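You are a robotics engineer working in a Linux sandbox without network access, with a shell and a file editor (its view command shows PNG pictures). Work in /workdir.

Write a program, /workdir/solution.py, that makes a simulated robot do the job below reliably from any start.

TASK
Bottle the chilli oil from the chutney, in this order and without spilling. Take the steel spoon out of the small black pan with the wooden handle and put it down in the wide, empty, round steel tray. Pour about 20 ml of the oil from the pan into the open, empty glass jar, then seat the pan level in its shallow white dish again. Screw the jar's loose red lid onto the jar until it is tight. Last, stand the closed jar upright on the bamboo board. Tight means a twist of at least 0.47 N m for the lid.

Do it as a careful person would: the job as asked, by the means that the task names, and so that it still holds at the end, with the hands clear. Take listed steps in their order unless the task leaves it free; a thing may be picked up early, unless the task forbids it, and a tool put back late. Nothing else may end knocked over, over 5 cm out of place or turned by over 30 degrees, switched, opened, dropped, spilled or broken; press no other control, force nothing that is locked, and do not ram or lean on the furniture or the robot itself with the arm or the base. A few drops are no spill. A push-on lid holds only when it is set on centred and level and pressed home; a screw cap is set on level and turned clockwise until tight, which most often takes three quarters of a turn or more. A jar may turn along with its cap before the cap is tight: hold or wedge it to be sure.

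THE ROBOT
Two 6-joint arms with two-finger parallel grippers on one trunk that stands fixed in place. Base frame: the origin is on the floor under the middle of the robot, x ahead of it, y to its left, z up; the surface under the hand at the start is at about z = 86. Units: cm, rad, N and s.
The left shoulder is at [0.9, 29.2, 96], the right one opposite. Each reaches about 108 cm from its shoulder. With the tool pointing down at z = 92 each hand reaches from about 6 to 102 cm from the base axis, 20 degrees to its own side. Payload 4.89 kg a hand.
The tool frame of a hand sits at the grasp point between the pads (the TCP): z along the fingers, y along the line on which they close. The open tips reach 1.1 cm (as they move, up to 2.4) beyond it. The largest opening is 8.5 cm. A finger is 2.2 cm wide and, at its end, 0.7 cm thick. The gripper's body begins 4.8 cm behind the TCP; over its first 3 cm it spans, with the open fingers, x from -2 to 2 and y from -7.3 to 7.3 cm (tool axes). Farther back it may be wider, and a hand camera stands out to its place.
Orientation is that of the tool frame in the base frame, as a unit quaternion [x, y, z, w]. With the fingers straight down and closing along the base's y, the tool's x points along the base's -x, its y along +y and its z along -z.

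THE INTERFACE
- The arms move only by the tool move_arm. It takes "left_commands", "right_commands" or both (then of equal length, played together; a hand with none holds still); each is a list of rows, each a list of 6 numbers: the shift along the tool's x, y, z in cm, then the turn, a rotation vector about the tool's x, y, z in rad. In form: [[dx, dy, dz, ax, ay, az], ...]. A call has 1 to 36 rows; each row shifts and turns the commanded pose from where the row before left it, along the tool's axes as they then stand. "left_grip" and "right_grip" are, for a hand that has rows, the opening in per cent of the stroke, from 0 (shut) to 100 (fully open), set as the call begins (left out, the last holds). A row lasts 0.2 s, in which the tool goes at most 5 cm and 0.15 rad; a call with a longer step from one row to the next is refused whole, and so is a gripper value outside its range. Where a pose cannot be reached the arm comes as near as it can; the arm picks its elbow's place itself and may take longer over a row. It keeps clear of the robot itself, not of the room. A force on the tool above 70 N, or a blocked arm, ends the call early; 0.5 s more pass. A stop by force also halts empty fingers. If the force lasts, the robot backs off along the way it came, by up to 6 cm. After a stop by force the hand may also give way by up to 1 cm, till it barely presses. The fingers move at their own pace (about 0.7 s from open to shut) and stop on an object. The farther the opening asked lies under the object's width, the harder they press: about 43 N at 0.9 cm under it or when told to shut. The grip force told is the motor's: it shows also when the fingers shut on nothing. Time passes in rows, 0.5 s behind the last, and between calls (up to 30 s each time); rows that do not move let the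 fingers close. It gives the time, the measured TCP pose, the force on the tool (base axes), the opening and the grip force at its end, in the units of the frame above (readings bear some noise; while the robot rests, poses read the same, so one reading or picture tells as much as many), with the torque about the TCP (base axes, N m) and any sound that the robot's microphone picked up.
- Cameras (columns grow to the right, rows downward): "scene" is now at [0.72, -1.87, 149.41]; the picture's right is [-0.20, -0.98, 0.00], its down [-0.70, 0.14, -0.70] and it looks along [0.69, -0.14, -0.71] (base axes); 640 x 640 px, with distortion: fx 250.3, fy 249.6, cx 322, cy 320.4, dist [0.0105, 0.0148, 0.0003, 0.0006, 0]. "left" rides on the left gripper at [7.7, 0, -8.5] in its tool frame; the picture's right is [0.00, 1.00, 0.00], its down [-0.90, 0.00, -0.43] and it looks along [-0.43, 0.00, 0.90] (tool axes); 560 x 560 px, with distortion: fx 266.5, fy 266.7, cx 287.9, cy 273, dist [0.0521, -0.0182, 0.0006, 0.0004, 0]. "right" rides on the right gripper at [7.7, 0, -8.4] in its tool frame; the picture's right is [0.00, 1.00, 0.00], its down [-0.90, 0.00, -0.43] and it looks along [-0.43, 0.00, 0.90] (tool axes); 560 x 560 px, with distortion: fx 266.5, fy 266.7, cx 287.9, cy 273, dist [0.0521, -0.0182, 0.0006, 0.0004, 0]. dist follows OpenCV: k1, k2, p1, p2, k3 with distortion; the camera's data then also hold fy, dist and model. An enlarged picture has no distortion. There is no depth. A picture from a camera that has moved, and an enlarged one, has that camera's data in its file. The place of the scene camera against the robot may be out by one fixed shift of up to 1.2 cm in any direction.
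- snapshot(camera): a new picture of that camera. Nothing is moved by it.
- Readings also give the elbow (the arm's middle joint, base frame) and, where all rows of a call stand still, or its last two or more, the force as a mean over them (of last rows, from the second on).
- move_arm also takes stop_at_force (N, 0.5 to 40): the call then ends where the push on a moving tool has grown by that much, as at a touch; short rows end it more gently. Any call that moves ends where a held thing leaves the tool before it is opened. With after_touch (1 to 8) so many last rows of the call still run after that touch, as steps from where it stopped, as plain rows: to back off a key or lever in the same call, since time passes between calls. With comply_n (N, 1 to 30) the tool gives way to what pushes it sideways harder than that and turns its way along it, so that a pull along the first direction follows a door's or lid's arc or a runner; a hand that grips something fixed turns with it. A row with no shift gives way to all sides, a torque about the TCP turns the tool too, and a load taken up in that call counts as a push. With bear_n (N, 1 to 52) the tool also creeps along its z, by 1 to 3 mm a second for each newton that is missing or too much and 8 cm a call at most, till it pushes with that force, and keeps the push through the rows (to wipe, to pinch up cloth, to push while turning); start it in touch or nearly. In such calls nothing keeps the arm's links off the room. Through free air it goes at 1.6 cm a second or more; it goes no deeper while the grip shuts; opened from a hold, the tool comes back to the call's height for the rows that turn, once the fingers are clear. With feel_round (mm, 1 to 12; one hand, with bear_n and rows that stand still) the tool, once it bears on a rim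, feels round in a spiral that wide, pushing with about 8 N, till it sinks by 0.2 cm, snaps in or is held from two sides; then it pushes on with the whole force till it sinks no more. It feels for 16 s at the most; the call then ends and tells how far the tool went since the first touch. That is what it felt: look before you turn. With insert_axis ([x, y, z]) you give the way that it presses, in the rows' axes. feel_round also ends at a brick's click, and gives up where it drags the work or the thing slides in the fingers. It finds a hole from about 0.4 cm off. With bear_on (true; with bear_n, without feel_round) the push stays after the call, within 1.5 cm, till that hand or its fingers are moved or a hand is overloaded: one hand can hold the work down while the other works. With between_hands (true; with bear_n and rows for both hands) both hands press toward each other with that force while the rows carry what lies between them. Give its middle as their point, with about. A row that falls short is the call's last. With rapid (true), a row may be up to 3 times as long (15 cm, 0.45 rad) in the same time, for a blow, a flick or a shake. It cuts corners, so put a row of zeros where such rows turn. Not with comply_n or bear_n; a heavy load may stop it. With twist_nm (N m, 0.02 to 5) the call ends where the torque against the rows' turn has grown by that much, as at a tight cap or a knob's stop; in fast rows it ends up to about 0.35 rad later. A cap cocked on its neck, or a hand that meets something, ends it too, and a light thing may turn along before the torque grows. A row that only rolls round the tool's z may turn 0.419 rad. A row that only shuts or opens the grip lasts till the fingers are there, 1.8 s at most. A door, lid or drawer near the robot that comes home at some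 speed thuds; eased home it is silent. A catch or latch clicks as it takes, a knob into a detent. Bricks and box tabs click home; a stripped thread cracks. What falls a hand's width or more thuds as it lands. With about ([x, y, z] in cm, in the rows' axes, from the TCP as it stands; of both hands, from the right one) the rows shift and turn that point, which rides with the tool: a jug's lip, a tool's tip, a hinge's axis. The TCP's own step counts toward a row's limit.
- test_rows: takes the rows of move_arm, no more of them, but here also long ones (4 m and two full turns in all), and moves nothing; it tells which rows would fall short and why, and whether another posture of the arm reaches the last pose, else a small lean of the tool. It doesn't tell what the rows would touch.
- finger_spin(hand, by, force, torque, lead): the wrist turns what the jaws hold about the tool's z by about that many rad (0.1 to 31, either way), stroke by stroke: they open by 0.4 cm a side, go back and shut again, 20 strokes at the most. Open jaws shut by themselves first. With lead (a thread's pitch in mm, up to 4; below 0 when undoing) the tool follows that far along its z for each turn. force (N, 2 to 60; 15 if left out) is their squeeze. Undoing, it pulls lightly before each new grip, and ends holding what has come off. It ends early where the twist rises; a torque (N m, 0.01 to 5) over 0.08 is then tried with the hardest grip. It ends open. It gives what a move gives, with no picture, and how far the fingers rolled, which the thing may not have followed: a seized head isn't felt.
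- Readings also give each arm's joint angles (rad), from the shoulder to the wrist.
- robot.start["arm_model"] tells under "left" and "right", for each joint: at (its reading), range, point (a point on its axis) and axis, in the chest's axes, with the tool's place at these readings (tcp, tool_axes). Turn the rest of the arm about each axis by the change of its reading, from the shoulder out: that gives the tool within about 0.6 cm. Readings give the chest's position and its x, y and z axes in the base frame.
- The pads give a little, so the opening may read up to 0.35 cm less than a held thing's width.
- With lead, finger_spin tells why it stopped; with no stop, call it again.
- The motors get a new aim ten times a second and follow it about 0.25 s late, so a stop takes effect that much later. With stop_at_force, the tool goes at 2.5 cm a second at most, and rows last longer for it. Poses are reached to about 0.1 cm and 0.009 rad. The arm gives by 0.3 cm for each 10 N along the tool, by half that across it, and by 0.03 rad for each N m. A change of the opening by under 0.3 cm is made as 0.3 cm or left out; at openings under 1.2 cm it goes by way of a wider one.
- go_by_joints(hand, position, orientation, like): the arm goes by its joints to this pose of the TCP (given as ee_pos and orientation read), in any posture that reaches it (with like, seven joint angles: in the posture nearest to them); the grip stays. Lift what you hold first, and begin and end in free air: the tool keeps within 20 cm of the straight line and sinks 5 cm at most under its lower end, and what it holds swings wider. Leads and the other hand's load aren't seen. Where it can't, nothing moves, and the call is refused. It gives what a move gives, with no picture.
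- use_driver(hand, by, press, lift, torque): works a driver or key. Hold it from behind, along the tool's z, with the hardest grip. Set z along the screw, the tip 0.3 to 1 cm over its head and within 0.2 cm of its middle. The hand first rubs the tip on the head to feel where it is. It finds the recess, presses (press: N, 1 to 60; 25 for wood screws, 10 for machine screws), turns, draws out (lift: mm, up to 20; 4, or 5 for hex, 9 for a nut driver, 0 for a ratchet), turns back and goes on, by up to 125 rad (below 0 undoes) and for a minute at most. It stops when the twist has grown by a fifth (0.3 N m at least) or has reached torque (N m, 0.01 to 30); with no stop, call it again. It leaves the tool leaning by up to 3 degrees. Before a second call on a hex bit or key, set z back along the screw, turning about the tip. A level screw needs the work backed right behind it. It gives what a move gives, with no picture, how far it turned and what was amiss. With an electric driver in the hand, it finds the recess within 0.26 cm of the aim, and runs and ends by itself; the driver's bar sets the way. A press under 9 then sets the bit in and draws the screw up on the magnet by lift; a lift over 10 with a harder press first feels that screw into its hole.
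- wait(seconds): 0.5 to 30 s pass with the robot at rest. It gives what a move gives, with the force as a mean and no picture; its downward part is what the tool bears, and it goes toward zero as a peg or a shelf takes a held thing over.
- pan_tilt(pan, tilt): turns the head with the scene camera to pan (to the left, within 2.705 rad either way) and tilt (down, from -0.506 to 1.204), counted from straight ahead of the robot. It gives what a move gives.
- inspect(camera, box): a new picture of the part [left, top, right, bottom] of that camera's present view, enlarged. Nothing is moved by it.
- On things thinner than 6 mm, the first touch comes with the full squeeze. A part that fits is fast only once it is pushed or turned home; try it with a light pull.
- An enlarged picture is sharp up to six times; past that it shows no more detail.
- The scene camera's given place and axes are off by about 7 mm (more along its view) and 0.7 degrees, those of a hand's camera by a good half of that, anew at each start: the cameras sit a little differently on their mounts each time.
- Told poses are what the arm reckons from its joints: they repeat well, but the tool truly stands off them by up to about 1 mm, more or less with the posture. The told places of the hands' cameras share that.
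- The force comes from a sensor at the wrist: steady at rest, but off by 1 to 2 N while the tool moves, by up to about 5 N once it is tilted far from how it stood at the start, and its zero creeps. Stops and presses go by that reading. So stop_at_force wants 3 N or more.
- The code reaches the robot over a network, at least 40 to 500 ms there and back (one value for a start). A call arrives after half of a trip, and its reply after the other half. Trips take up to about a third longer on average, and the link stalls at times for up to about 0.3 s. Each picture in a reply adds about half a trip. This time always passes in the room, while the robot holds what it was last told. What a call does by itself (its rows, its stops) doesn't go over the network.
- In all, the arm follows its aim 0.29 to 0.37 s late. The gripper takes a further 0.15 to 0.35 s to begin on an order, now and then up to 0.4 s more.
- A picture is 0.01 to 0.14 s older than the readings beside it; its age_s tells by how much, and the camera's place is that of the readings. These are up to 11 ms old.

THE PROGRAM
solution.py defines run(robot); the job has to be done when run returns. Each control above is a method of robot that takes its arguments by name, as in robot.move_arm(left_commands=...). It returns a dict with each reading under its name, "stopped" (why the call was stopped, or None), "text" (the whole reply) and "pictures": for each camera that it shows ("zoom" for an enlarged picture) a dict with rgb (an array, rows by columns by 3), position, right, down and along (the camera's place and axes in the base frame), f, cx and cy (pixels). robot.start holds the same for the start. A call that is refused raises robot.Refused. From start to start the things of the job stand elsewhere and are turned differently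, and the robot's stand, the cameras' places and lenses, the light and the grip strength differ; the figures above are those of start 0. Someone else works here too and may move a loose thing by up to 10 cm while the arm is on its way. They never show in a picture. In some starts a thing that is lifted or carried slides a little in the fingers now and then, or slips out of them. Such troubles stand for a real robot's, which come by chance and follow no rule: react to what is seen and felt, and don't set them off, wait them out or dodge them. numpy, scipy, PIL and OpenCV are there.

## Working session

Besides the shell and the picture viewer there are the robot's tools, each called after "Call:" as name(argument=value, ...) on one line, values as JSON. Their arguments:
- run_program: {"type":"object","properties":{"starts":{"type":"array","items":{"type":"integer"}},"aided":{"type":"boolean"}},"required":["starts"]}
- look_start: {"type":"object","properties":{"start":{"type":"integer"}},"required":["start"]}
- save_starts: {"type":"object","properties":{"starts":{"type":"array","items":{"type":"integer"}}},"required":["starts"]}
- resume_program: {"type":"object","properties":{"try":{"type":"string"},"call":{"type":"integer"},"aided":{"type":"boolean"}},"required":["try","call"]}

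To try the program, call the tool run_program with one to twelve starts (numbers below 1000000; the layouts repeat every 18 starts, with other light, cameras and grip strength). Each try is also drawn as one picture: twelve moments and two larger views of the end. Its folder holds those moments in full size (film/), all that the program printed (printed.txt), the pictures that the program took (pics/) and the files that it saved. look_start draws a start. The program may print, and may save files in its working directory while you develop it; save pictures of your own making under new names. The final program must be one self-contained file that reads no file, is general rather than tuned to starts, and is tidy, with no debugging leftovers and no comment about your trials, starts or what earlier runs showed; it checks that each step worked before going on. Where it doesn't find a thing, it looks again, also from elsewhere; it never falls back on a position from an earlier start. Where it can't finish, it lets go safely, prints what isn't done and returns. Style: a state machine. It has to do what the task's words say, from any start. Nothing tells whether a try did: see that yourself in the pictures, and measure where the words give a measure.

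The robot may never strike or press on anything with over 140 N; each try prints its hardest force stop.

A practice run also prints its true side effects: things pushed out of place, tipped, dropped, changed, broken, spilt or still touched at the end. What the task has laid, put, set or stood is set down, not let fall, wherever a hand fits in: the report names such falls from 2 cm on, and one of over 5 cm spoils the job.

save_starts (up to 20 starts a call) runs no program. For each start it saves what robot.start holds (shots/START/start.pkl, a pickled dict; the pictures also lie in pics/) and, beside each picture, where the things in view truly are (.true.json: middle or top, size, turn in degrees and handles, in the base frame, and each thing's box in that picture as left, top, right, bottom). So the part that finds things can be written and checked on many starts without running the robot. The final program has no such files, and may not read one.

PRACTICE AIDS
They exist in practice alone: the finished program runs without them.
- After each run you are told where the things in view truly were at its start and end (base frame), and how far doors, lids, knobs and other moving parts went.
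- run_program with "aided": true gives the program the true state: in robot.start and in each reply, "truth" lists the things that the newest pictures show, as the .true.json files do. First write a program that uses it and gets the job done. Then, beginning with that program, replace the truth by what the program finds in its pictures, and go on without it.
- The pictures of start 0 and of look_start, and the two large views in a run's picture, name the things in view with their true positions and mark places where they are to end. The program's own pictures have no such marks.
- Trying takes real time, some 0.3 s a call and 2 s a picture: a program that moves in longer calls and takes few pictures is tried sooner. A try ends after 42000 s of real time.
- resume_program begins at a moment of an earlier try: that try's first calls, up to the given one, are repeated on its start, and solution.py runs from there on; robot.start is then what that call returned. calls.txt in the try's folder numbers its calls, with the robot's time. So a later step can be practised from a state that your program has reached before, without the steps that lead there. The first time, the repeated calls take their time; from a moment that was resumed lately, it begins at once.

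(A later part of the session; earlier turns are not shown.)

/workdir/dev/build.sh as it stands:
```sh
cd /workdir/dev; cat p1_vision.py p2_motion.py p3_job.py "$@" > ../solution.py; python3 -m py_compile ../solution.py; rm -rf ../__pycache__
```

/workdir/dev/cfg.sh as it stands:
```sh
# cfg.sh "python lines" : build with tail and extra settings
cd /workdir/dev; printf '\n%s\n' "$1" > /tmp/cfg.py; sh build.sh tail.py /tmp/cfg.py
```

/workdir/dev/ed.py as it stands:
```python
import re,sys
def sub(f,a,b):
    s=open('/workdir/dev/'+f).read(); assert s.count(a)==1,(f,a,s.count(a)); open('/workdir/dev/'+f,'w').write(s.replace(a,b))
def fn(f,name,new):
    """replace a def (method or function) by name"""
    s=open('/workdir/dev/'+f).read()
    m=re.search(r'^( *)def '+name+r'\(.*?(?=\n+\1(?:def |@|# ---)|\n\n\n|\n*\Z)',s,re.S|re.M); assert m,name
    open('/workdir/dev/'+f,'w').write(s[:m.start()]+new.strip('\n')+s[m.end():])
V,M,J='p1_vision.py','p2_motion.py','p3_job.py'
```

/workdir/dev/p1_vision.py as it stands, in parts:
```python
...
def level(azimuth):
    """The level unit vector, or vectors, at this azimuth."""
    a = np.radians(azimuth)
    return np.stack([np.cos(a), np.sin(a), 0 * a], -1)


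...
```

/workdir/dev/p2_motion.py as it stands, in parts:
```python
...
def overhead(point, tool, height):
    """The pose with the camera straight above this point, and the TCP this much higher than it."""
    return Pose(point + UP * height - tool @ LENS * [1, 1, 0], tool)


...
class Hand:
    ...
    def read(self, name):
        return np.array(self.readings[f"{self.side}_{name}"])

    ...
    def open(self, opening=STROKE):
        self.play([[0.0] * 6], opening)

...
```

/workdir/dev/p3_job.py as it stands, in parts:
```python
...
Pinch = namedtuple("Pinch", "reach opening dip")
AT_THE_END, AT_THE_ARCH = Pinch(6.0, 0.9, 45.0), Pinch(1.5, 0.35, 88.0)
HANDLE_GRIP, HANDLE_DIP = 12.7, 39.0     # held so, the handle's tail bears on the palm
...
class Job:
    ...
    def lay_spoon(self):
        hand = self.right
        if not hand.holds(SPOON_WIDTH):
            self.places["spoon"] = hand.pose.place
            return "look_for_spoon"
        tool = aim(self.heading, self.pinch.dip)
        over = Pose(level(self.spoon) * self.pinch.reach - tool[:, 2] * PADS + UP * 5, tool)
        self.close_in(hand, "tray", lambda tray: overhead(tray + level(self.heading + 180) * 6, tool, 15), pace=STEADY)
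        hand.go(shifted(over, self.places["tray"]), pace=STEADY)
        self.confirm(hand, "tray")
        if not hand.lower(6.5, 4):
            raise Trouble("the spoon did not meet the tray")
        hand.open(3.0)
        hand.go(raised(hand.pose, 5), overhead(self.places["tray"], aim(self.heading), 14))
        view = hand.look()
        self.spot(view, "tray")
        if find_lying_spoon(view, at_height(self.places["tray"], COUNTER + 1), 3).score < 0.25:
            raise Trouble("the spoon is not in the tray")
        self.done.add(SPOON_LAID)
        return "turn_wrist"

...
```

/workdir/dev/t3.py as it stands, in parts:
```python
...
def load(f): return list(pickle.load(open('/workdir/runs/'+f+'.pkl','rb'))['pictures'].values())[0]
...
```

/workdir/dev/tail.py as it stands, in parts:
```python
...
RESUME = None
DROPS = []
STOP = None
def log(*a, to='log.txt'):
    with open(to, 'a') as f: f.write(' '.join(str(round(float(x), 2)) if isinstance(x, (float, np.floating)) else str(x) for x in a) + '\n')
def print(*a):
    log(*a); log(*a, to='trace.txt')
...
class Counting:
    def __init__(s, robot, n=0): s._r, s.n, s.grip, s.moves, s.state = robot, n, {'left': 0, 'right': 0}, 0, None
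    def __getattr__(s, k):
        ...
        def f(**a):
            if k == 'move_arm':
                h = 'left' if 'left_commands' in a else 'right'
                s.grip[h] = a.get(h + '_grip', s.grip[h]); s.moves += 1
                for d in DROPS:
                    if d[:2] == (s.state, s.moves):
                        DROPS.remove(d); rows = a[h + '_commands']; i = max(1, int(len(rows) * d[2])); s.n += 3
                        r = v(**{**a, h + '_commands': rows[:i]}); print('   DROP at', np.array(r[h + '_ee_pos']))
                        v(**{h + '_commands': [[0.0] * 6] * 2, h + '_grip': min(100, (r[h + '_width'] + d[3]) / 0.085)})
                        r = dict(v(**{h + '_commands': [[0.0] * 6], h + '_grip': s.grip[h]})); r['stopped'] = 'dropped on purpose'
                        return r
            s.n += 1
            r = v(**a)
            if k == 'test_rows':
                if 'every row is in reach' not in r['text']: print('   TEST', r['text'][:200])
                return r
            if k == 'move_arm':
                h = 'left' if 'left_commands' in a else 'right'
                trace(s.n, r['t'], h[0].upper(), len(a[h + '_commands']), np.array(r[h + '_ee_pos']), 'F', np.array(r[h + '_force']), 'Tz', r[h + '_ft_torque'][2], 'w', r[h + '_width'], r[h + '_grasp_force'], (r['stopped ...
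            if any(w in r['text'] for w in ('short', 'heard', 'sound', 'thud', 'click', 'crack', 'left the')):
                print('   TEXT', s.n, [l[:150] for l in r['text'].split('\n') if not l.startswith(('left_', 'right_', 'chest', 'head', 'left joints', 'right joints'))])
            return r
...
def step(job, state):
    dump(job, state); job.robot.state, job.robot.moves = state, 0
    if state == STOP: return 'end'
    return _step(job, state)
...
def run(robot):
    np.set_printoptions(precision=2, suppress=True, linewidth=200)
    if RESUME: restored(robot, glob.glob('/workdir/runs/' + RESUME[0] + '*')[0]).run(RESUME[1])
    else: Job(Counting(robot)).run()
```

View /tmp/m.png

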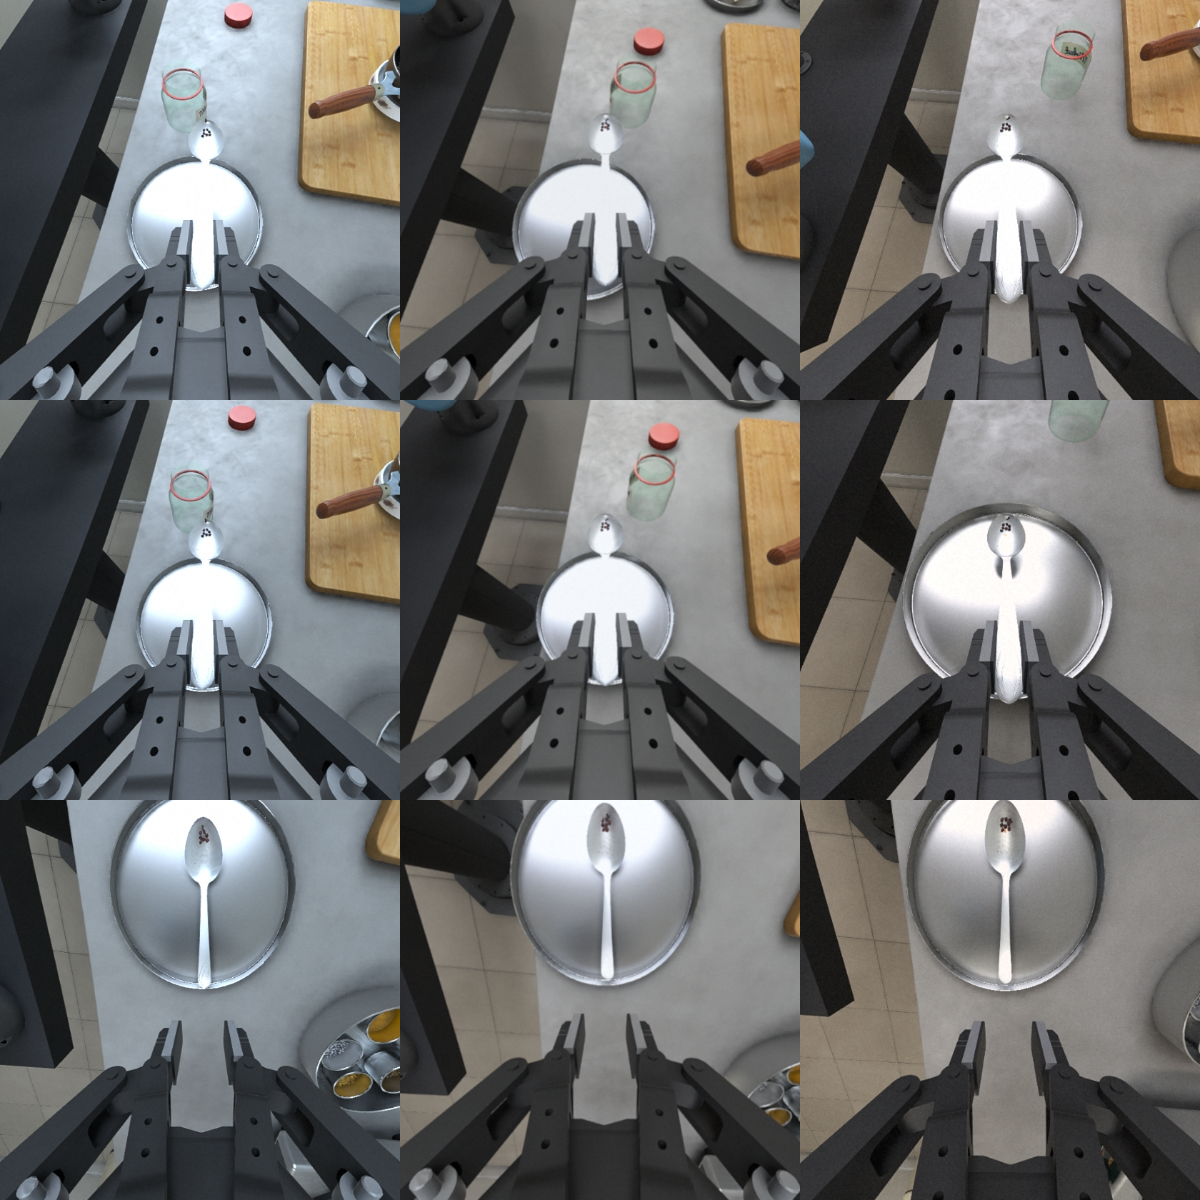

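```bash
cd /workdir/dev; cat > /tmp/e.py <<'EOF'
exec(open('/workdir/dev/ed.py').read())
sub(J,"Pinch(6.0, 0.9, 45.0)","Pinch(5.0, 0.9, 45.0)")
sub(J,"overhead(tray + level(self.heading + 180) * 6, tool, 15)","overhead(tray - level(self.heading) * 11, tool, 14.5)")
sub('tail.py',"s.moves += 1","s.moves[h] += 1")
sub('tail.py',"if d[:2] == (s.state, s.moves):","if d[:2] == (s.state, h[0].upper() + str(s.moves[h])):")
sub('tail.py',"{'left': 0, 'right': 0}, 0, None","{'left': 0, 'right': 0}, Counter(), None")
sub('tail.py',"job.robot.moves = state, 0","job.robot.moves = state, Counter()")
sub('tail.py',"    if RESUME: restored","""    for s, drops in PLAN.items():
        if np.allclose(pickle.load(open(f'/workdir/shots/{s}/start.pkl', 'rb'))['left_ee_pos'], robot.start['left_ee_pos'], atol=0.15): DROPS.extend(drops)
    if RESUME: restored""")
sub('tail.py',"STOP = None\n","STOP = None\nPLAN = {}\n")
EOF
python3 /tmp/e.py && sh cfg.sh "PLAN={2:[('watch_jar','R1',.25,2),('set_lid','L1',.5,1.5)], 8:[('watch_jar','R1',.7,2),('lay_spoon','R1',.3,1.5)], 5:[('seat_pan','R2',.75,2),('lay_spoon','R1',.55,1.5)], 14:[('lay_spoon','R1',.85,1.5),('pour','R1',.3,2)]}" && echo built; python3 -c "
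import pickle
for s in range(18): print(s,pickle.load(open(f'/workdir/shots/{s}/start.pkl','rb'))['left_ee_pos'],end='; ')"
```

```text
built
0 [35.33, 15.86, 128.47]; 1 [50.02, 25.23, 120.69]; 2 [36.27, 13.74, 128.31]; 3 [45.65, 12.9, 121.57]; 4 [44.78, 15.76, 124.01]; 5 [50.31, 24.83, 119.45]; 6 [52.16, 20.49, 118.91]; 7 [50.54, 24.19, 123.56]; 8 [43.74, 18.23, 124.96]; 9 [42.18, 21.73, 125.54]; 10 [52.26, 20.21, 118.69]; 11 [49.1, 27.05, 122.71]; 12 [48.64, 27.88, 122.16]; 13 [36.45, 13.35, 128.17]; 14 [42.1, 21.93, 125.55]; 15 [43.28, 19.4, 125.38]; 16 [41.12, 23.57, 127.57]; 17 [52.96, 18.4, 119.86]; 
```

```bash
cd /workdir/dev && ls && wc -l p1_vision.py p2_motion.py p3_job.py tail.py ../solution.py && tail -40 ../solution.py
```

```text
base.py
build.sh
cal0.py
cfg.sh
e1.py
e2.py
e3.py
e4.py
e5.py
e6.py
e7.py
e8.py
ed.py
exp.py
fit0.py
h3.py
kin.py
kinlib.py
lay.py
lib.py
mont.py
p1_old.py
p1_vision.py
p2_motion.py
p2_old.py
p3_job.py
p3_old.py
plot.py
show.sh
t1.py
t2.py
t3.py
t4.py
t5.py
t6.py
t7.py
t8.py
t9.py
tail.py
topng.py
x1.py
xdrop.py
   392 p1_vision.py
   158 p2_motion.py
   713 p3_job.py
    85 tail.py
  1350 ../solution.py
  2698 total
traced('find_handle', lambda a, k, r: (r is not None and azimuth_of(r) % 360,))
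traced('find_spoke', lambda a, k, r: r)
traced('find_lying_spoon', lambda a, k, r: r)
traced('find_stand', lambda a, k, r: (r,))
traced('oil_in_jar', lambda a, k, r: (r,))
traced('solve_mount', lambda a, k, r: (r[0][:3], np.degrees(r[0][3:]), r[1]))
def dump(job, name):
    d = {k: v for k, v in job.__dict__.items() if k not in ('robot', 'left', 'right')}
    d['hands'] = {h.side: {k: v for k, v in h.__dict__.items() if k not in ('robot', 'readings')} for h in (job.left, job.right)}
    pickle.dump(plain(d), open(f'state_{job.robot.n:03d}_{name}.pkl', 'wb'))
    trace('places', {k: v.round(1).tolist() for k, v in job.places.items()}, 'tilt', job.tilt)
def plain(v):
    if isinstance(v, tuple) and hasattr(v, '_fields'): return ('NT', type(v).__name__, [plain(x) for x in v])
    if isinstance(v, dict) and not isinstance(v, Counter): return {k: plain(x) for k, x in v.items()}
    return v
def rich(v):
    if isinstance(v, tuple) and v and isinstance(v[0], str) and v[0] == 'NT': return globals()[v[1]](*([rich(x) for x in v[2]] + [45.0] * 3)[:len(globals()[v[1]]._fields)])
    if isinstance(v, dict) and not isinstance(v, Counter): return {k: rich(x) for k, x in v.items()}
    return v
def restored(robot, path):
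    job = Job(Counting(robot, int(path.split('state_')[1][:3])))
    job.left.call('wait', seconds=0.5)
    d = rich(pickle.load(open(path, 'rb')))
    for h in job.left, job.right: h.__dict__.update(d['hands'][h.side])
    del d['hands']; d.pop('handle', 0); job.__dict__.update(d)
    return job
_step = Job.step
def step(job, state):
    dump(job, state); job.robot.state, job.robot.moves = state, Counter()
    if state == STOP: return 'end'
    return _step(job, state)
Job.step = step
def run(robot):
    np.set_printoptions(precision=2, suppress=True, linewidth=200)
    for s, drops in PLAN.items():
        if np.allclose(pickle.load(open(f'/workdir/shots/{s}/start.pkl', 'rb'))['left_ee_pos'], robot.start['left_ee_pos'], atol=0.15): DROPS.extend(drops)
    if RESUME: restored(robot, glob.glob('/workdir/runs/' + RESUME[0] + '*')[0]).run(RESUME[1])
    else: Job(Counting(robot)).run()

PLAN={2:[('watch_jar','R1',.25,2),('set_lid','L1',.5,1.5)], 8:[('watch_jar','R1',.7,2),('lay_spoon','R1',.3,1.5)], 5:[('seat_pan','R2',.75,2),('lay_spoon','R1',.55,1.5)], 14:[('lay_spoon','R1',.85,1.5),('pour','R1',.3,2)]}
```

```bash
cd /workdir/dev && cat p3_job.py
```

```text
# ---------------------------------------------------------------- the job

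Kind = namedtuple("Kind", "find outline height freedom")
KINDS = {"jar": Kind(find_jar, RING, RING_TOP, 2),
         "lid": Kind(find_lid, LID, LID_LOOSE, 3),
         "closed jar": Kind(find_lid, CAP, LID_SET, 3),
         "pan": Kind(find_pan, PAN, PAN_RIM, 5),
         "dish": Kind(find_dish, DISH, DISH_RIM, 2),
         "tray": Kind(find_tray, None, TRAY_RIM, 2)}

SPOON_WIDTH, HANDLE_WIDTH, LID_WIDTH, JAR_WIDTH = (0.1, 2.0), (1.8, 3.0), (5.7, 6.4), (6.6, 7.4)
SPOON_PROFILE = [(3.5, -2.0, 0.35), (6.5, 0.1, 0.45), (9.2, 1.85, 0.7), (11.3, 2.9, 0.7)]
SPOON_GRIP, SPOON_RISE = 9.2, 1.85       # from the middle of the pan's rim
SPOON_DIP, PADS = 58.0, 1.5              # the tool's dip on the leaning spoon; how far beyond the TCP it is held
# Where the spoon is held, from its middle; an opening so light that it does not flip; the dip that lays it down.
Pinch = namedtuple("Pinch", "reach opening dip")
AT_THE_END, AT_THE_ARCH = Pinch(5.0, 0.9, 45.0), Pinch(1.5, 0.35, 88.0)
HANDLE_GRIP, HANDLE_DIP = 12.7, 39.0     # held so, the handle's tail bears on the palm
PAN_LIFT, PAN_ASIDE = 3.2, 15.0          # carried so high it just clears the dish; it waits so far from the jar
LID_UNDER_TCP, LID_OPENING = 0.45, 7.4
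WRIST_SWING = 74.0                       # of one stroke on the lid, clear of the other hand
GIVE = 0.025                             # cm that the wrist gives way for each N while it screws

# The right arm works from above on the spoon, then turns its wrist over to work from the front.
FROM_ABOVE = Pose(np.array([45.0, -32.0, 118.0]), aim(200))
FROM_FRONT = Pose(np.array([55.0, -32.0, 112.0]), aim(20, HANDLE_DIP))
FRONT_JOINTS = np.radians([-19, -4, 0, 101, -40, -61, -27])

GOALS = SPOON_LAID, OIL_POURED, PAN_SEATED, LID_SCREWED, JAR_STOOD = (
    "spoon in the tray", "about 20 ml of oil in the jar", "pan level in its dish", "lid tight", "jar on the board")
MOST_VISITS = 6


class Job:
    """The state machine. Each state is a method that gives the name of the next."""

    def __init__(self, robot):
        self.robot = robot
        readings = dict(robot.start)
        self.left = Hand(robot, "left", readings, Pose(np.array([36.0, 40.0, 118.0]), aim(120)))
        self.right = Hand(robot, "right", readings, FROM_ABOVE)
        self.places = {}          # the middle of each thing's top, as last seen
        self.done = set()
        self.pan_axes = None      # as last seen: x away from the handle, z out of the bowl
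        self.spoon = None         # the azimuth in which the spoon's handle points
        self.pinch = None         # how the spoon is held
        self.heading = None       # of the right hand at its present work
        self.pan_in_hand = None   # the pan's pose in the right tool's axes
        self.seat = None          # the pan's pose in its dish
        self.tilt = 24.0          # the most that the pan has been tilted
        self.oil = 0.0            # ml in the jar
        self.poured = False
        self.turned = 0.0         # how far the lid has been screwed on
        self.stand = None         # the jar's place on the board

    def run(self, state="survey"):
        """Step through the states. A state that meets trouble is entered anew."""
        visits, lost = Counter(), None
        while state != "end" and visits[state] < MOST_VISITS:
            visits[state] += 1
            print(f"{self.left.readings['t']:5.0f} s  {state}")
            try:
                if lost:
                    self.search(lost)
                    lost = None
                state = self.step(state)
            except (Trouble, self.robot.Refused) as trouble:
                print(f"         {trouble}")
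                lost = trouble.name if isinstance(trouble, Lost) else None
        if state != "end":
            self.give_up()
        missing = [goal for goal in GOALS if goal not in self.done]
        print("Not done: " + "; ".join(missing) if missing else "The job is done.")

    def step(self, state):
        self.left.call("wait", seconds=1.0)       # a state begins with what the jaws hold once all is at rest
        return getattr(self, state)()

    def give_up(self):
        for let_go in self.level_pan, self.left.put_back, self.release_jar, self.right.put_back:
            try:
                let_go()
            except (Trouble, self.robot.Refused) as trouble:
                print(f"         {trouble}")

    # ------------------------------------------------------------ finding things

    def search(self, *names):
        """Find things on the counter with the head's camera, the hands out of its way."""
        self.level_pan()
        self.left.withdraw()
        self.release_jar()
        self.right.withdraw()
        for pan in 0.0, 0.5, -0.5:
            self.robot.pan_tilt(pan=pan, tilt=0.8)
            view = View(self.robot.snapshot(camera="scene")["pictures"]["scene"])
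            found = {name: KINDS[name].find(view, self.places[name], 25) if name in self.places
                     else KINDS[name].find(view, np.array([55, 0, KINDS[name].height]), 52) for name in names}
            self.places.update({name: place for name, place in found.items() if place is not None})
            names = [name for name in names if found[name] is None]
            if not names:
                return
        raise Trouble(f"found no {' and no '.join(names)}")

    def spot(self, view, name):
        """Find a thing near its last place; gives how far from there it is."""
        kind, last = KINDS[name], self.places[name]
        place = kind.find(view, last, 14)
        if place is None:
            raise Lost(name)
        if kind.outline:
            fit = fit_outline(view, kind.outline, place)
            if kind.freedom > 2:
                fit = fit_outline(view, kind.outline, fit.centre, UP, kind.freedom, WIDE if kind.freedom > 3 else NARROW)
            if fit.share < 0.3:
                raise Lost(name)
            if name == "pan":
                self.note_handle(view, fit)
            place = fit.centre
        self.places[name] = place
        return apart(place, last)

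    def note_handle(self, view, rim):
        handle = find_handle(view, rim.centre, rim.normal)
        if handle is None:
            raise Lost("pan")
        self.pan_axes = axes(rim.normal, -handle)

    @property
    def handle(self):
        """The azimuth in which the pan's handle points."""
        return azimuth_of(-self.pan_axes[:, 0])

    def close_in(self, hand, name, hover, **options):
        """Go to hover(place) till a look from there shows the thing at that place; gives the view."""
        for _ in range(4):
            hand.travel(hover(self.places[name]), **options)
            view = hand.look()
            if self.spot(view, name) < 1.5:
                return view
        raise Trouble(f"the {name} does not stay put")

    def confirm(self, hand, name):
        """Take a last look at a thing before touching it; gives the view."""
        view = hand.look()
        if self.spot(view, name) > 1.0:
            raise Trouble(f"the {name} has moved")
        return view

    def gap_to_pan(self, points):
        """How far these points are from the seated pan and its handle, seen from above."""
        off = (points - self.places["pan"]) * [1, 1, 0]
        along = np.clip(off @ level(self.handle), 0, HANDLE_END)
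        return np.minimum(np.linalg.norm(off, axis=-1) - PAN_RADIUS,
                          np.linalg.norm(off - along[..., None] * level(self.handle), axis=-1) - HANDLE_RADIUS)

    def survey(self):
        self.search("pan", "jar", "lid", "tray")
        return "calibrate_left"

    def calibrate(self, hand, middle):
        """Learn how the camera sits on its mount by circling the jar."""
        self.close_in(hand, "jar", lambda jar: Pose(jar + UP * 20, aim(middle)))
        sightings = []
        for azimuth, height in (middle, 20), (middle - 90, 9), (middle, 9), (middle + 90, 9):
            hand.go(Pose(self.places["jar"] + UP * height, aim(azimuth)))
            view = hand.look()
            self.spot(view, "jar")
            close = hand.magnify(view, self.places["jar"], 5.0)
            sightings.append((View(close.picture), fit_outline(close, RING, self.places["jar"], freedom=3).centre))
        hand.go(Pose(self.places["jar"] + UP * 15, aim(middle)))
        mount, misfit = solve_mount(sightings)
        if misfit > 0.25:
            raise Trouble("the views of the jar do not agree")
        hand.mount = mount

    def calibrate_left(self):
        self.calibrate(self.left, 120)
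        self.left.withdraw()
        return "calibrate_right"

    def calibrate_right(self):
        self.calibrate(self.right, 205)
        return "take_spoon"

    # ------------------------------------------------------------ the spoon

    def spoon_grip(self, view):
        """The pose in which the jaws take the spoon that leans in the pan by its handle's edges, or None."""
        pan = self.places["pan"]
        azimuths = self.handle + np.arange(25, 335, 1.0)
        self.spoon, offset, contrast = find_spoke(view, pan, SPOON_PROFILE, azimuths, np.arange(-2, 2.1, 0.2))
        if contrast < 0.7:
            return None
        self.heading = self.spoon + 180
        point = pan + level(self.spoon) * SPOON_GRIP + level(self.spoon + 90) * offset + UP * SPOON_RISE
        straight = aim(self.heading, SPOON_DIP)
        outward = -np.sign(level(self.spoon + 90) @ (point - RIGHT_BASE))
        for lean in 0, 3, 6, 12:
            tool = turn(straight[:, 0], lean * outward) @ straight
            grip = Pose(point - tool[:, 2] * PADS, tool)
            if self.right.can_go(shifted(grip, -7.5 * tool[:, 2]), grip, raised(grip, 8)):
                return grip
        raise Trouble("the spoon is out of reach")

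    def take_spoon(self):
        hand = self.right
        if hand.holds(SPOON_WIDTH):
            return "lay_spoon"
        view = self.close_in(hand, "pan", lambda pan: Pose(pan + [-10, -4, 15], aim(200, 100)), opening=3.8)
        self.places.setdefault("spoon", self.places["pan"])
        grip = self.spoon_grip(view)
        if grip:
            hand.travel(shifted(grip, -7 * grip.axes[:, 2]))
            grip = self.spoon_grip(self.confirm(hand, "pan"))
        if not grip:
            return "look_for_spoon"
        hand.go(shifted(grip, -4.5 * grip.axes[:, 2]), pace=STEADY)
        hand.go(grip, pace=GENTLE, stop_at_force=6)
        self.pinch, self.places["spoon"] = AT_THE_END, grip.place
        hand.shut(self.pinch.opening)
        hand.go(raised(grip, 7), pace=GENTLE)
        return "lay_spoon"

    def lying_spoon(self, view, near, reach):
        """The spoon as it lies on the counter or the board, or None."""
        fits = [find_lying_spoon(view, at_height(near, surface + 0.8), reach) for surface in (COUNTER, BOARD_TOP)]
        fit = max(fits, key=lambda fit: fit.score)
        bowl = fit.middle - level(fit.azimuth) * 5
        return fit if fit.score > 0.42 and apart(bowl, self.places["pan"]) > PAN_RADIUS else None

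    def look_for_spoon(self):
        """Look round the place where the spoon left the hand, then along its way to the tray."""
        pan, tray = self.places["pan"], self.places["tray"]
        for near in self.places["spoon"], (2 * pan + tray) / 3, (pan + 2 * tray) / 3:
            self.right.travel(overhead(at_height(near, CLEAR), aim(200), 3), opening=3.0)
            fit = self.lying_spoon(self.right.look(), near, 15)
            if fit:
                self.places["spoon"], self.spoon = fit.middle, fit.azimuth
                return "pick_up_spoon"
        return "take_spoon"

    def pick_up_spoon(self):
        hand = self.right
        if hand.holds(SPOON_WIDTH):
            return "lay_spoon"
        self.heading = 110 + (self.spoon - 110) % 180
        hand.travel(overhead(self.places["spoon"], aim(self.heading), 11), opening=3.0)
        fit = self.lying_spoon(hand.look(), self.places["spoon"], 4)
        if not fit:
            return "look_for_spoon"
        self.spoon, self.pinch = fit.azimuth, AT_THE_ARCH
        self.heading += wrapped(2 * (fit.azimuth - self.heading)) / 2
        above = Pose(at_height(fit.middle + level(self.spoon) * self.pinch.reach, BOARD_TOP + 4), aim(self.heading, 88))
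        hand.go(raised(above, 6), pace=STEADY)
        hand.go(above, pace=GENTLE, stop_at_force=6)
        if not hand.lower(4.5, 4):
            raise Trouble("the fingers met nothing beside the spoon")
        hand.go(raised(hand.pose, 0.15), pace=CREEP)
        hand.shut(self.pinch.opening)
        hand.go(raised(hand.pose, 4), pace=GENTLE)
        return "lay_spoon"

    def lay_spoon(self):
        hand = self.right
        if not hand.holds(SPOON_WIDTH):
            self.places["spoon"] = hand.pose.place
            return "look_for_spoon"
        tool = aim(self.heading, self.pinch.dip)
        over = Pose(level(self.spoon) * self.pinch.reach - tool[:, 2] * PADS + UP * 5, tool)
        self.close_in(hand, "tray", lambda tray: overhead(tray - level(self.heading) * 11, tool, 14.5), pace=STEADY)
        hand.go(shifted(over, self.places["tray"]), pace=STEADY)
        self.confirm(hand, "tray")
        if not hand.lower(6.5, 4):
            raise Trouble("the spoon did not meet the tray")
        hand.open(3.0)
        hand.go(raised(hand.pose, 5), overhead(self.places["tray"], aim(self.heading), 14))
        view = hand.look()
        self.spot(view, "tray")
        if find_lying_spoon(view, at_height(self.places["tray"], COUNTER + 1), 3).score < 0.25:
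            raise Trouble("the spoon is not in the tray")
        self.done.add(SPOON_LAID)
        return "turn_wrist"

    def turn_wrist(self):
        hand = self.right
        hand.withdraw()
        stopped = hand.call("go_by_joints", hand="right", position=FROM_FRONT.place.tolist(),
                            orientation=Rotation.from_matrix(FROM_FRONT.axes).as_quat().tolist(),
                            like=FRONT_JOINTS.tolist())
        if stopped:
            raise Trouble(f"the right hand stopped: {stopped}")
        hand.rest = FROM_FRONT
        return "take_pan"

    # ------------------------------------------------------------ the pan

    def handle_grip(self, height=0.0):
        """The right hand's pose on the handle of the pan as last seen, or this much higher."""
        tool = self.pan_axes @ aim(0, HANDLE_DIP)
        handle = self.places["pan"] - self.pan_axes @ [HANDLE_GRIP, 0, HANDLE_DROP]
        return Pose(handle + tool[:, 2] + UP * height, tool)

    def handle_view(self, pan):
        """A pose from which no finger hides the handle, as far back as the arm goes."""
        poses = [Pose(at_height(pan, CLEAR + 1) + level(self.handle) * back, aim(self.handle + 180, HANDLE_DIP))
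                 for back in (22, 17, 12)]
        return next((pose for pose in poses if self.right.can_go(*self.right.way_to(pose))), poses[-1])
< truncated lines 311-397 >
...16, aim(90, 112)))
        self.heading = azimuth_of(self.places["jar"] - RIGHT_BASE) + 5
        self.move_pan_aside()
        self.watch_pan()
        self.confirm(hand, "jar")
        jar = self.places["jar"]
        for azimuth in 80, 60, 100, 40, 120:
            pose = self.side_view(jar, azimuth)
            if apart(jar + level(azimuth) * 6, self.places["lid"]) > 6 and hand.can_go(*hand.way_to(pose)):
                hand.go(at_least(pose, CLEAR), raised(pose, 4))
                hand.go(pose, pace=GENTLE, stop_at_force=6)
                return "pour"
        raise Trouble("there is no view of the jar from the side")

    def tipped(self, tilt):
        """The pan's pose at this tilt, its lip a little past the jar's middle and its belly just clear."""
        pan = turn(level(self.heading), -tilt) @ axes(UP, level(self.heading))
        belly = (PAN_BELLY @ [np.cos(np.radians(tilt)), -np.sin(np.radians(tilt))]).max()
        height = JAR_MOUTH + max(belly, 0.3) + 0.5 + 0.04 * max(35 - tilt, 0)
        lip = at_height(self.places["jar"], height) + level(self.heading + 90) * 0.7
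        return Pose(lip - pan[:, 1] * (PAN_RADIUS + 0.1), pan)

    def tip_to(self, tilt, pace):
        now = tilt_of(self.pan.axes[:, 2])
        tilts = np.linspace(now, tilt, int(abs(tilt - now) / 6) + 2)[1:]
        self.carry_pan(*[self.tipped(t) for t in tilts], pace=pace)

    def jar_stays(self):
        """Whether the right camera still shows the jar under the pan."""
        fit = fit_outline(self.watch_pan(), RING, self.places["jar"], spans=(0.6, 0.3, 0.15))
        if fit.share < 0.35 or apart(fit.centre, self.places["jar"]) > 0.8:
            return False
        self.places["jar"] = fit.centre
        return True

    def gauge_oil(self, side, pause):
        self.left.call("wait", seconds=pause)
        jar = self.places["jar"]
        return oil_in_jar(self.left.magnify(side, at_height(jar, OIL_FLOOR + 1), 4.5), jar)

    def pour(self):
        """Tilt the pan by small steps till the level in the jar has risen enough."""
        if not self.holds_pan:
            return "take_pan"
        self.move_pan(self.tipped(0).place)
        side = self.left.look()
        if not self.jar_stays():
            return "watch_jar"
        self.tip_to(max(self.tilt - 8, 24), STEADY)
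        while self.oil < OIL_WANTED and self.tilt < 85:
            if not self.jar_stays():
                return "watch_jar"
            self.tilt += np.clip((OIL_WANTED + 1 - self.oil) / 4.5, 0.8, 3.0 if self.oil else 3.5)
            self.tip_to(self.tilt, GENTLE)
            for _ in range(4):
                before, self.oil = self.oil, max(self.oil, self.gauge_oil(side, 1.5))
                if self.oil < before + 0.8 or self.oil >= OIL_WANTED:
                    break
        self.tip_to(self.tilt - 15, STEADY)
        readings = [self.gauge_oil(side, pause) for pause in (2.5, 0.5)]
        self.tip_to(0, STEADY)
        self.oil = np.median(readings + [self.gauge_oil(side, 0.5)])
        print(f"         {self.oil:.0f} ml of oil are in the jar")
        if self.oil < OIL_WANTED - OIL_LEEWAY and self.tilt < 85:
            return "pour"
        self.poured = True
        if abs(self.oil - OIL_WANTED) <= 2 * OIL_LEEWAY:
            self.done.add(OIL_POURED)
        return "seat_pan"

    def seat_pan(self):
        hand = self.right
        if not self.holds_pan:
            return "take_pan"
        if apart(self.pan.place, self.places["jar"]) < PAN_ASIDE - 3:
            self.move_pan_aside()
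        self.left.withdraw()
        self.move_pan(self.seat.place)
        dish = fit_outline(self.watch_pan(), DISH, self.places["dish"], spans=(1.2, 0.6, 0.3, 0.2))
        if dish.share < 0.15 or apart(dish.centre, self.places["dish"]) > 1.2:
            return "find_dish"
        self.carry_pan(raised(self.seat, 2), pace=GENTLE)
        hand.lower(2.1, 9)
        if self.pan.place[2] > self.seat.place[2] + 0.5:
            return "find_dish"
        hand.open(4.7)
        self.pan_in_hand = None
        return "check_pan"

    def find_dish(self):
        if not self.holds_pan:
            return "take_pan"
        self.move_pan_aside()
        self.close_in(self.left, "dish", lambda dish: Pose(dish + level(150) * 9 + UP * 15, aim(150, 105)))
        self.seat = Pose(at_height(self.places["dish"], self.seat.place[2]), self.seat.axes)
        return "seat_pan"

    def check_pan(self):
        self.places["pan"], self.pan_axes = self.seat
        self.right.travel(self.handle_grip(9), pace=STEADY)
        self.spot(self.right.look(), "pan")
        rim = self.places["pan"]
        if tilt_of(self.pan_axes[:, 2]) > 3.5 or apart(rim, self.places["dish"]) > 1.5 or rim[2] > PAN_RIM + 0.7:
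            return "take_pan"
        self.done.add(PAN_SEATED)
        self.right.withdraw()
        return "choose_stand"

    # ------------------------------------------------------------ the lid

    def choose_stand(self):
        for offset in [-10, 16, 20], [-14, 6, 24]:
            self.left.travel(Pose(self.places["pan"] + offset, aim(140)))
            self.stand = find_stand(self.left.look(), at_height(self.places["pan"], BOARD_TOP), self.gap_to_pan)
            if self.stand is not None:
                return "stand_jar" if LID_SCREWED in self.done else "take_lid"
        raise Trouble("no free spot on the board is in sight")

    def lift_by_top(self, name, azimuth):
        """Take the lid from above, be it loose or on the jar, and lift it a little."""
        hand, tool = self.left, aim(azimuth)
        self.close_in(hand, name, lambda top: overhead(top, tool, 12), opening=STROKE)
        hand.go(Pose(self.places[name] + UP * 10, tool), Pose(self.places[name] + UP * 3.5, tool))
        self.confirm(hand, name)
        grip = at_least(Pose(self.places[name] + UP * LID_UNDER_TCP, tool), LID_LOOSE + LID_UNDER_TCP)
        hand.go(grip, pace=GENTLE, stop_at_force=6)
        hand.shut()
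        hand.go(raised(grip, 2.5), pace=GENTLE)

    def take_lid(self):
        hand = self.left
        if not hand.holds(LID_WIDTH):
            self.close_in(hand, "lid", lambda lid: overhead(lid, aim(180), 13), opening=STROKE)
            to_jar = self.places["jar"] - self.places["lid"]
            beside_jar = 4 < np.linalg.norm(to_jar[:2]) < 13
            self.lift_by_top("lid", 110 + (azimuth_of(to_jar) - 110) % 180 if beside_jar else 180)
        return "set_lid"

    def set_lid(self):
        hand = self.left
        if not hand.holds(LID_WIDTH):
            return "check_lid"
        tool = aim(azimuth_of(hand.taken.axes[:, 0]))
        view = self.close_in(hand, "jar", lambda jar: overhead(jar, tool, 6), pace=STEADY)
        lid = fit_outline(view, LID, hand.pose.place - UP * LID_UNDER_TCP, freedom=5)
        if lid.share < 0.6:
            raise Trouble("the lid is not firm in the hand")
        straighten = upright(lid.normal if tilt_of(lid.normal) > 2.5 else UP)
        held = Pose(straighten @ (hand.pose.place - lid.centre), straighten @ tool)
        neck = at_height(self.places["jar"], LID_SET)
        hand.go(shifted(held, neck + UP * 3), pace=STEADY)
        lid = fit_outline(hand.look(), LID, hand.pose.place - held.place, freedom=3)
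        held = Pose(hand.pose.place - lid.centre, held.axes)
        hand.go(shifted(held, neck + UP * 1.5), pace=GENTLE)
        hand.lower(2.3, 5)
        if hand.pose.place[2] - held.place[2] > LID_SET + 0.55:
            hand.play([[0.0] * 6], bear_n=6, feel_round=3)
        if abs(hand.pose.place[2] - held.place[2] - LID_SET) > 0.55:
            raise Trouble("the lid did not slip over the jar's neck")
        hand.open(LID_OPENING)
        return "check_lid"

    def check_lid(self):
        """See whether the lid sits level on the jar, askew on it, or has fallen."""
        hand, neck = self.left, at_height(self.places["jar"], LID_SET)
        self.places["lid"] = at_height(hand.pose.place, LID_LOOSE)
        hand.travel(overhead(neck, aim(azimuth_of(hand.pose.axes[:, 0])), 6), opening=STROKE)
        view = hand.look()
        top = find_lid(view, neck, 3)
        fit = top is not None and fit_outline(view, LID, top, freedom=3)
        if not fit or fit.share < 0.4 or fit.centre[2] < JAR_MOUTH - 0.5:
            return "take_lid"
        self.places["lid"] = self.places["closed jar"] = fit.centre
        if apart(fit.centre, neck) > 0.8 or fit.centre[2] > LID_SET + 0.5:
            return "take_lid"
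        self.turned = 0.0
        return "hold_jar"

    def jar_grip(self, jar, height=0.0):
        """The right hand's pose round the jar, or this much higher on the way there."""
        return Pose(at_height(jar, COUNTER + 4.35 + height) - level(self.heading) * (0.4 + height / 3),
                    aim(self.heading, 19))

    def hold_jar(self):
        hand = self.right
        self.left.withdraw()
        self.heading = azimuth_of(self.places["closed jar"] - RIGHT_BASE)
        self.close_in(hand, "closed jar", lambda jar: self.jar_grip(jar, 12), opening=STROKE)
        hand.go(self.jar_grip(self.places["closed jar"], 7), pace=STEADY)
        self.confirm(hand, "closed jar")
        jar = self.places["closed jar"]
        hand.go(self.jar_grip(jar, 6), self.jar_grip(jar), pace=GENTLE, stop_at_force=5)
        hand.shut()
        if not hand.holds(JAR_WIDTH):
            raise Trouble("the jar is not in the hand")
        self.places["jar"] = at_height(jar, RING_TOP)
        return "screw_lid"

    def release_jar(self):
        if self.right.holds(JAR_WIDTH):
            self.right.open()
            self.right.go(shifted(self.right.pose, UP * 2 - level(self.heading) * 8), pace=STEADY)
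            self.right.withdraw()

    def grip_lid(self, axis, way):
        """Take a new grip on the jar's lid, for a stroke to the right (1) or to the left (-1)."""
        hand = self.left
        grip = Pose(at_height(axis, LID_SET + 0.3), aim(self.heading + way * WRIST_SWING / 2))
        if hand.holds():
            hand.open(LID_OPENING)
        hand.go(grip)
        hand.go(grip, pace=GENTLE)        # opening jaws let the wrist yield, so the first try falls aside
        hand.shut()
        if not hand.holds(LID_WIDTH):
            raise Trouble("the lid is not in the hand")

    def turn_lid(self, angle, **options):
        """Turn the lid along its thread; gives whether the turn was stopped."""
        hand, count = self.left, int(abs(angle) / 3) + 1
        start = hand.pose
        stopped = hand.play([[0, 0, THREAD_PITCH * angle / 360 / count, 0, 0, np.radians(angle) / count]] * count,
                            **options)
        self.turned += np.degrees(turn_between(start, hand.pose)[2])
        return bool(stopped)

    def screw_lid(self):
        hand = self.left
        if not self.right.holds(JAR_WIDTH):
            return "hold_jar"
        if hand.holds():
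            hand.open(LID_OPENING)
        tool = aim(self.heading + WRIST_SWING / 2)
        self.close_in(hand, "closed jar", lambda top: Pose(top + UP * 4, tool), opening=LID_OPENING)
        axis, unloaded = self.places["closed jar"].copy(), hand.read("force")
        hand.go(Pose(axis + UP * 0.6, tool), pace=GENTLE, stop_at_force=6)
        snug = False
        while not snug and self.turned < 720:
            self.grip_lid(axis, 1)
            snug = self.turn_lid(WRIST_SWING, twist_nm=TWIST_SNUG)
            axis += GIVE * (hand.read("force") - unloaded) * (not snug)
        self.places["closed jar"] = at_height(axis, LID_TIGHT)
        if snug and self.turned > 120:
            return "tighten_lid"
        return "unscrew_lid"

    def unscrew_lid(self):
        """The lid jams early or never bites, so it has to be set anew."""
        self.turned = min(self.turned, 120)
        while self.turned > -30:
            self.grip_lid(self.places["closed jar"], -1)
            if self.turn_lid(-WRIST_SWING):
                raise Trouble("the lid does not turn back")
        self.left.open(LID_OPENING)
        self.release_jar()
        self.places["lid"] = at_height(self.places["closed jar"], LID_SET)
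        return "take_lid"

    def tighten_lid(self):
        """Go on by small steps till the twist, read at rest, is well over what is asked."""
        hand = self.left
        self.grip_lid(self.places["closed jar"], 1)
        slack, twists = hand.read("ft_torque")[2], [0.0]
        while max(twists) < TWIST_WANTED and len(twists) < 20 and len(twists) - np.argmax(twists) < 5:
            self.turn_lid(2.0)
            twists.append(hand.read("ft_torque")[2] - slack)
        print(f"         the lid took {max(twists):.2f} N m after {self.turned:.0f} degrees")
        if max(twists) < TWIST_ENOUGH:
            raise Trouble("the lid is not tight yet")
        self.done.add(LID_SCREWED)
        return "stand_jar"

    # ------------------------------------------------------------ the closed jar

    def way_to_stand(self, jar):
        """The shortest way with one corner that keeps the jar clear of the pan; gives the corner."""
        corners = (jar + self.stand) / 2 + np.arange(0, 25, 2.0)[:, None, None] * level(np.arange(0, 360, 30))
        shares = np.linspace(0, 1, 20)[:, None]
        for corner in corners.reshape(-1, 3):
            way = np.r_[jar + shares * (corner - jar), corner + shares * (self.stand - corner)]
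            if self.gap_to_pan(way).min() > min(JAR_RADIUS + 3, self.gap_to_pan(jar) - 0.1):
                return corner
        raise Trouble("there is no way round the pan")

    def stand_jar(self):
        hand = self.left
        self.release_jar()
        if not hand.holds(LID_WIDTH):
            return "check_jar"
        on_board = LID_TIGHT + BOARD_TOP - COUNTER + 0.55
        start = at_least(hand.pose, on_board + 1.2)
        hand.go(start, pace=GENTLE)
        corner = self.way_to_stand(start.place)
        hand.go(*[Pose(at_height(point, start.place[2]), start.axes) for point in (corner, self.stand)], pace=STEADY)
        if not hand.lower(start.place[2] - on_board + 1.0, 4):
            raise Trouble("the jar did not meet the board")
        hand.open()
        return "check_jar"

    def check_jar(self):
        """See whether the closed jar stands on the board, and take it up again if it does not."""
        hand = self.left
        if not hand.holds(LID_WIDTH):
            on_board = LID_TIGHT + BOARD_TOP - COUNTER
            self.places["closed jar"] = at_height(hand.pose.place, on_board)
            azimuth = azimuth_of(hand.pose.axes[:, 0])
            self.close_in(hand, "closed jar", lambda top: overhead(top, aim(azimuth), 7), opening=STROKE)
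            top = self.places["closed jar"]
            if apart(top, self.stand) < 2.5 and abs(top[2] - on_board) < 0.7:
                self.done.add(JAR_STOOD)
                hand.withdraw()
                return "end"
            self.lift_by_top("closed jar", azimuth)
        return "stand_jar"


def run(robot):
    Job(robot).run()
```

```bash
cd /workdir/dev && sed -n 305,402p p3_job.py
```

```text
    def handle_view(self, pan):
        """A pose from which no finger hides the handle, as far back as the arm goes."""
        poses = [Pose(at_height(pan, CLEAR + 1) + level(self.handle) * back, aim(self.handle + 180, HANDLE_DIP))
                 for back in (22, 17, 12)]
        return next((pose for pose in poses if self.right.can_go(*self.right.way_to(pose))), poses[-1])

    @property
    def holds_pan(self):
        return self.pan_in_hand is not None and self.right.holds(HANDLE_WIDTH)

    @property
    def pan(self):
        """The held pan's pose: the middle of its rim, x away from the handle, z out of the bowl."""
        tool = self.right.pose
        return Pose(tool.place + tool.axes @ self.pan_in_hand.place, tool.axes @ self.pan_in_hand.axes)

    def tool_for(self, pan):
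        tool = pan.axes @ self.pan_in_hand.axes.T
        return Pose(pan.place - tool @ self.pan_in_hand.place, tool)

    def note_pan(self, centre, normal):
        tool = self.right.pose
        self.pan_in_hand = Pose((centre - tool.place) @ tool.axes, tool.axes.T @ axes(normal, tool.axes[:, 2]))

    def watch_pan(self):
        """Measure how the pan lies in the hand; gives the view."""
        view, pan = self.right.look(), self.pan
        fit = fit_outline(view, PAN, pan.place, pan.axes[:, 2], 5, WIDE)
        if fit.share < 0.6 or not self.holds_pan:
            raise Trouble("the pan is not firm in the hand")
        self.note_pan(fit.centre, fit.normal)
        return view

    def carry_pan(self, *poses, pace=STEADY, **options):
        self.right.go(*[self.tool_for(pose) for pose in poses], pace=pace, **options)

    def level_pan(self):
        if self.holds_pan and tilt_of(self.pan.axes[:, 2]) > 15:
            self.tip_to(0, STEADY)

    def move_pan(self, goal):
        """Carry the pan level to this place: low, so that a slip does little harm, and up only near the jar.

        It takes the pour's heading as soon as it leaves the dish, which swings the hand clear of the jar.
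        """
        self.level_pan()
        start, jar, seated = self.pan.place, self.places["jar"], azimuth_of(self.seat.axes[:, 0])
        heights, poses = [self.tipped(0).place[2], self.seat.place[2] + PAN_LIFT], []
        for place in np.linspace(start, goal, int(apart(start, goal) / 1.9) + 2):
            most = 2 * apart(place, self.seat.place)
            ahead = level(seated + np.clip(wrapped(self.heading - seated), -most, most))
            gap = min(apart(place, jar), apart(place - ahead * HANDLE_GRIP, jar) + 3)
            poses.append(Pose(at_height(place, np.interp(gap, [10, 13], heights)), axes(UP, ahead)))
        self.carry_pan(*poses)

    def move_pan_aside(self):
        self.move_pan(self.places["jar"] + level(self.heading - 90) * PAN_ASIDE)

    def take_pan(self):
        hand = self.right
        if not self.holds_pan:
            if self.pan_in_hand is not None:
                self.places["pan"], self.pan_axes = at_height(self.pan.place, PAN_FALLEN), self.pan.axes
                self.pan_in_hand = None
                self.left.withdraw()
            self.close_in(hand, "pan", self.handle_view, opening=4.7)
            hand.go(at_least(self.handle_grip(), CLEAR - 1), self.handle_grip(5), pace=STEADY)
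            self.confirm(hand, "pan")
            lying = Pose(self.places["pan"], axes(UP, -level(self.handle)))
            if self.seat is None:
                self.seat, self.places["dish"] = lying, at_height(lying.place, DISH_RIM)
            hand.go(self.handle_grip(3.5), self.handle_grip(), pace=GENTLE, stop_at_force=8)
            hand.shut()
            self.note_pan(lying.place, self.pan_axes[:, 2])
            self.watch_pan()
            for height in 1.5, PAN_LIFT:
                self.carry_pan(raised(lying, height), pace=GENTLE)
                self.watch_pan()
        return "seat_pan" if self.poured else "watch_jar"

    def side_view(self, jar, azimuth):
        """The left hand's pose with its camera low beside the jar."""
        tool = aim(azimuth, 130)
        return Pose(at_height(jar, COUNTER + 6.5) + level(azimuth) * 21 - tool @ LENS, tool)

    def watch_jar(self):
        """Bring the pan to the jar's right, then the left camera low to its left."""
        hand = self.left
        if not self.holds_pan:
            return "take_pan"
        self.level_pan()
        self.close_in(hand, "jar", lambda jar: Pose(jar + level(90) * 14 + UP * 16, aim(90, 112)))
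        self.heading = azimuth_of(self.places["jar"] - RIGHT_BASE) + 5
        self.move_pan_aside()
        self.watch_pan()
        self.confirm(hand, "jar")
        jar = self.places["jar"]
```

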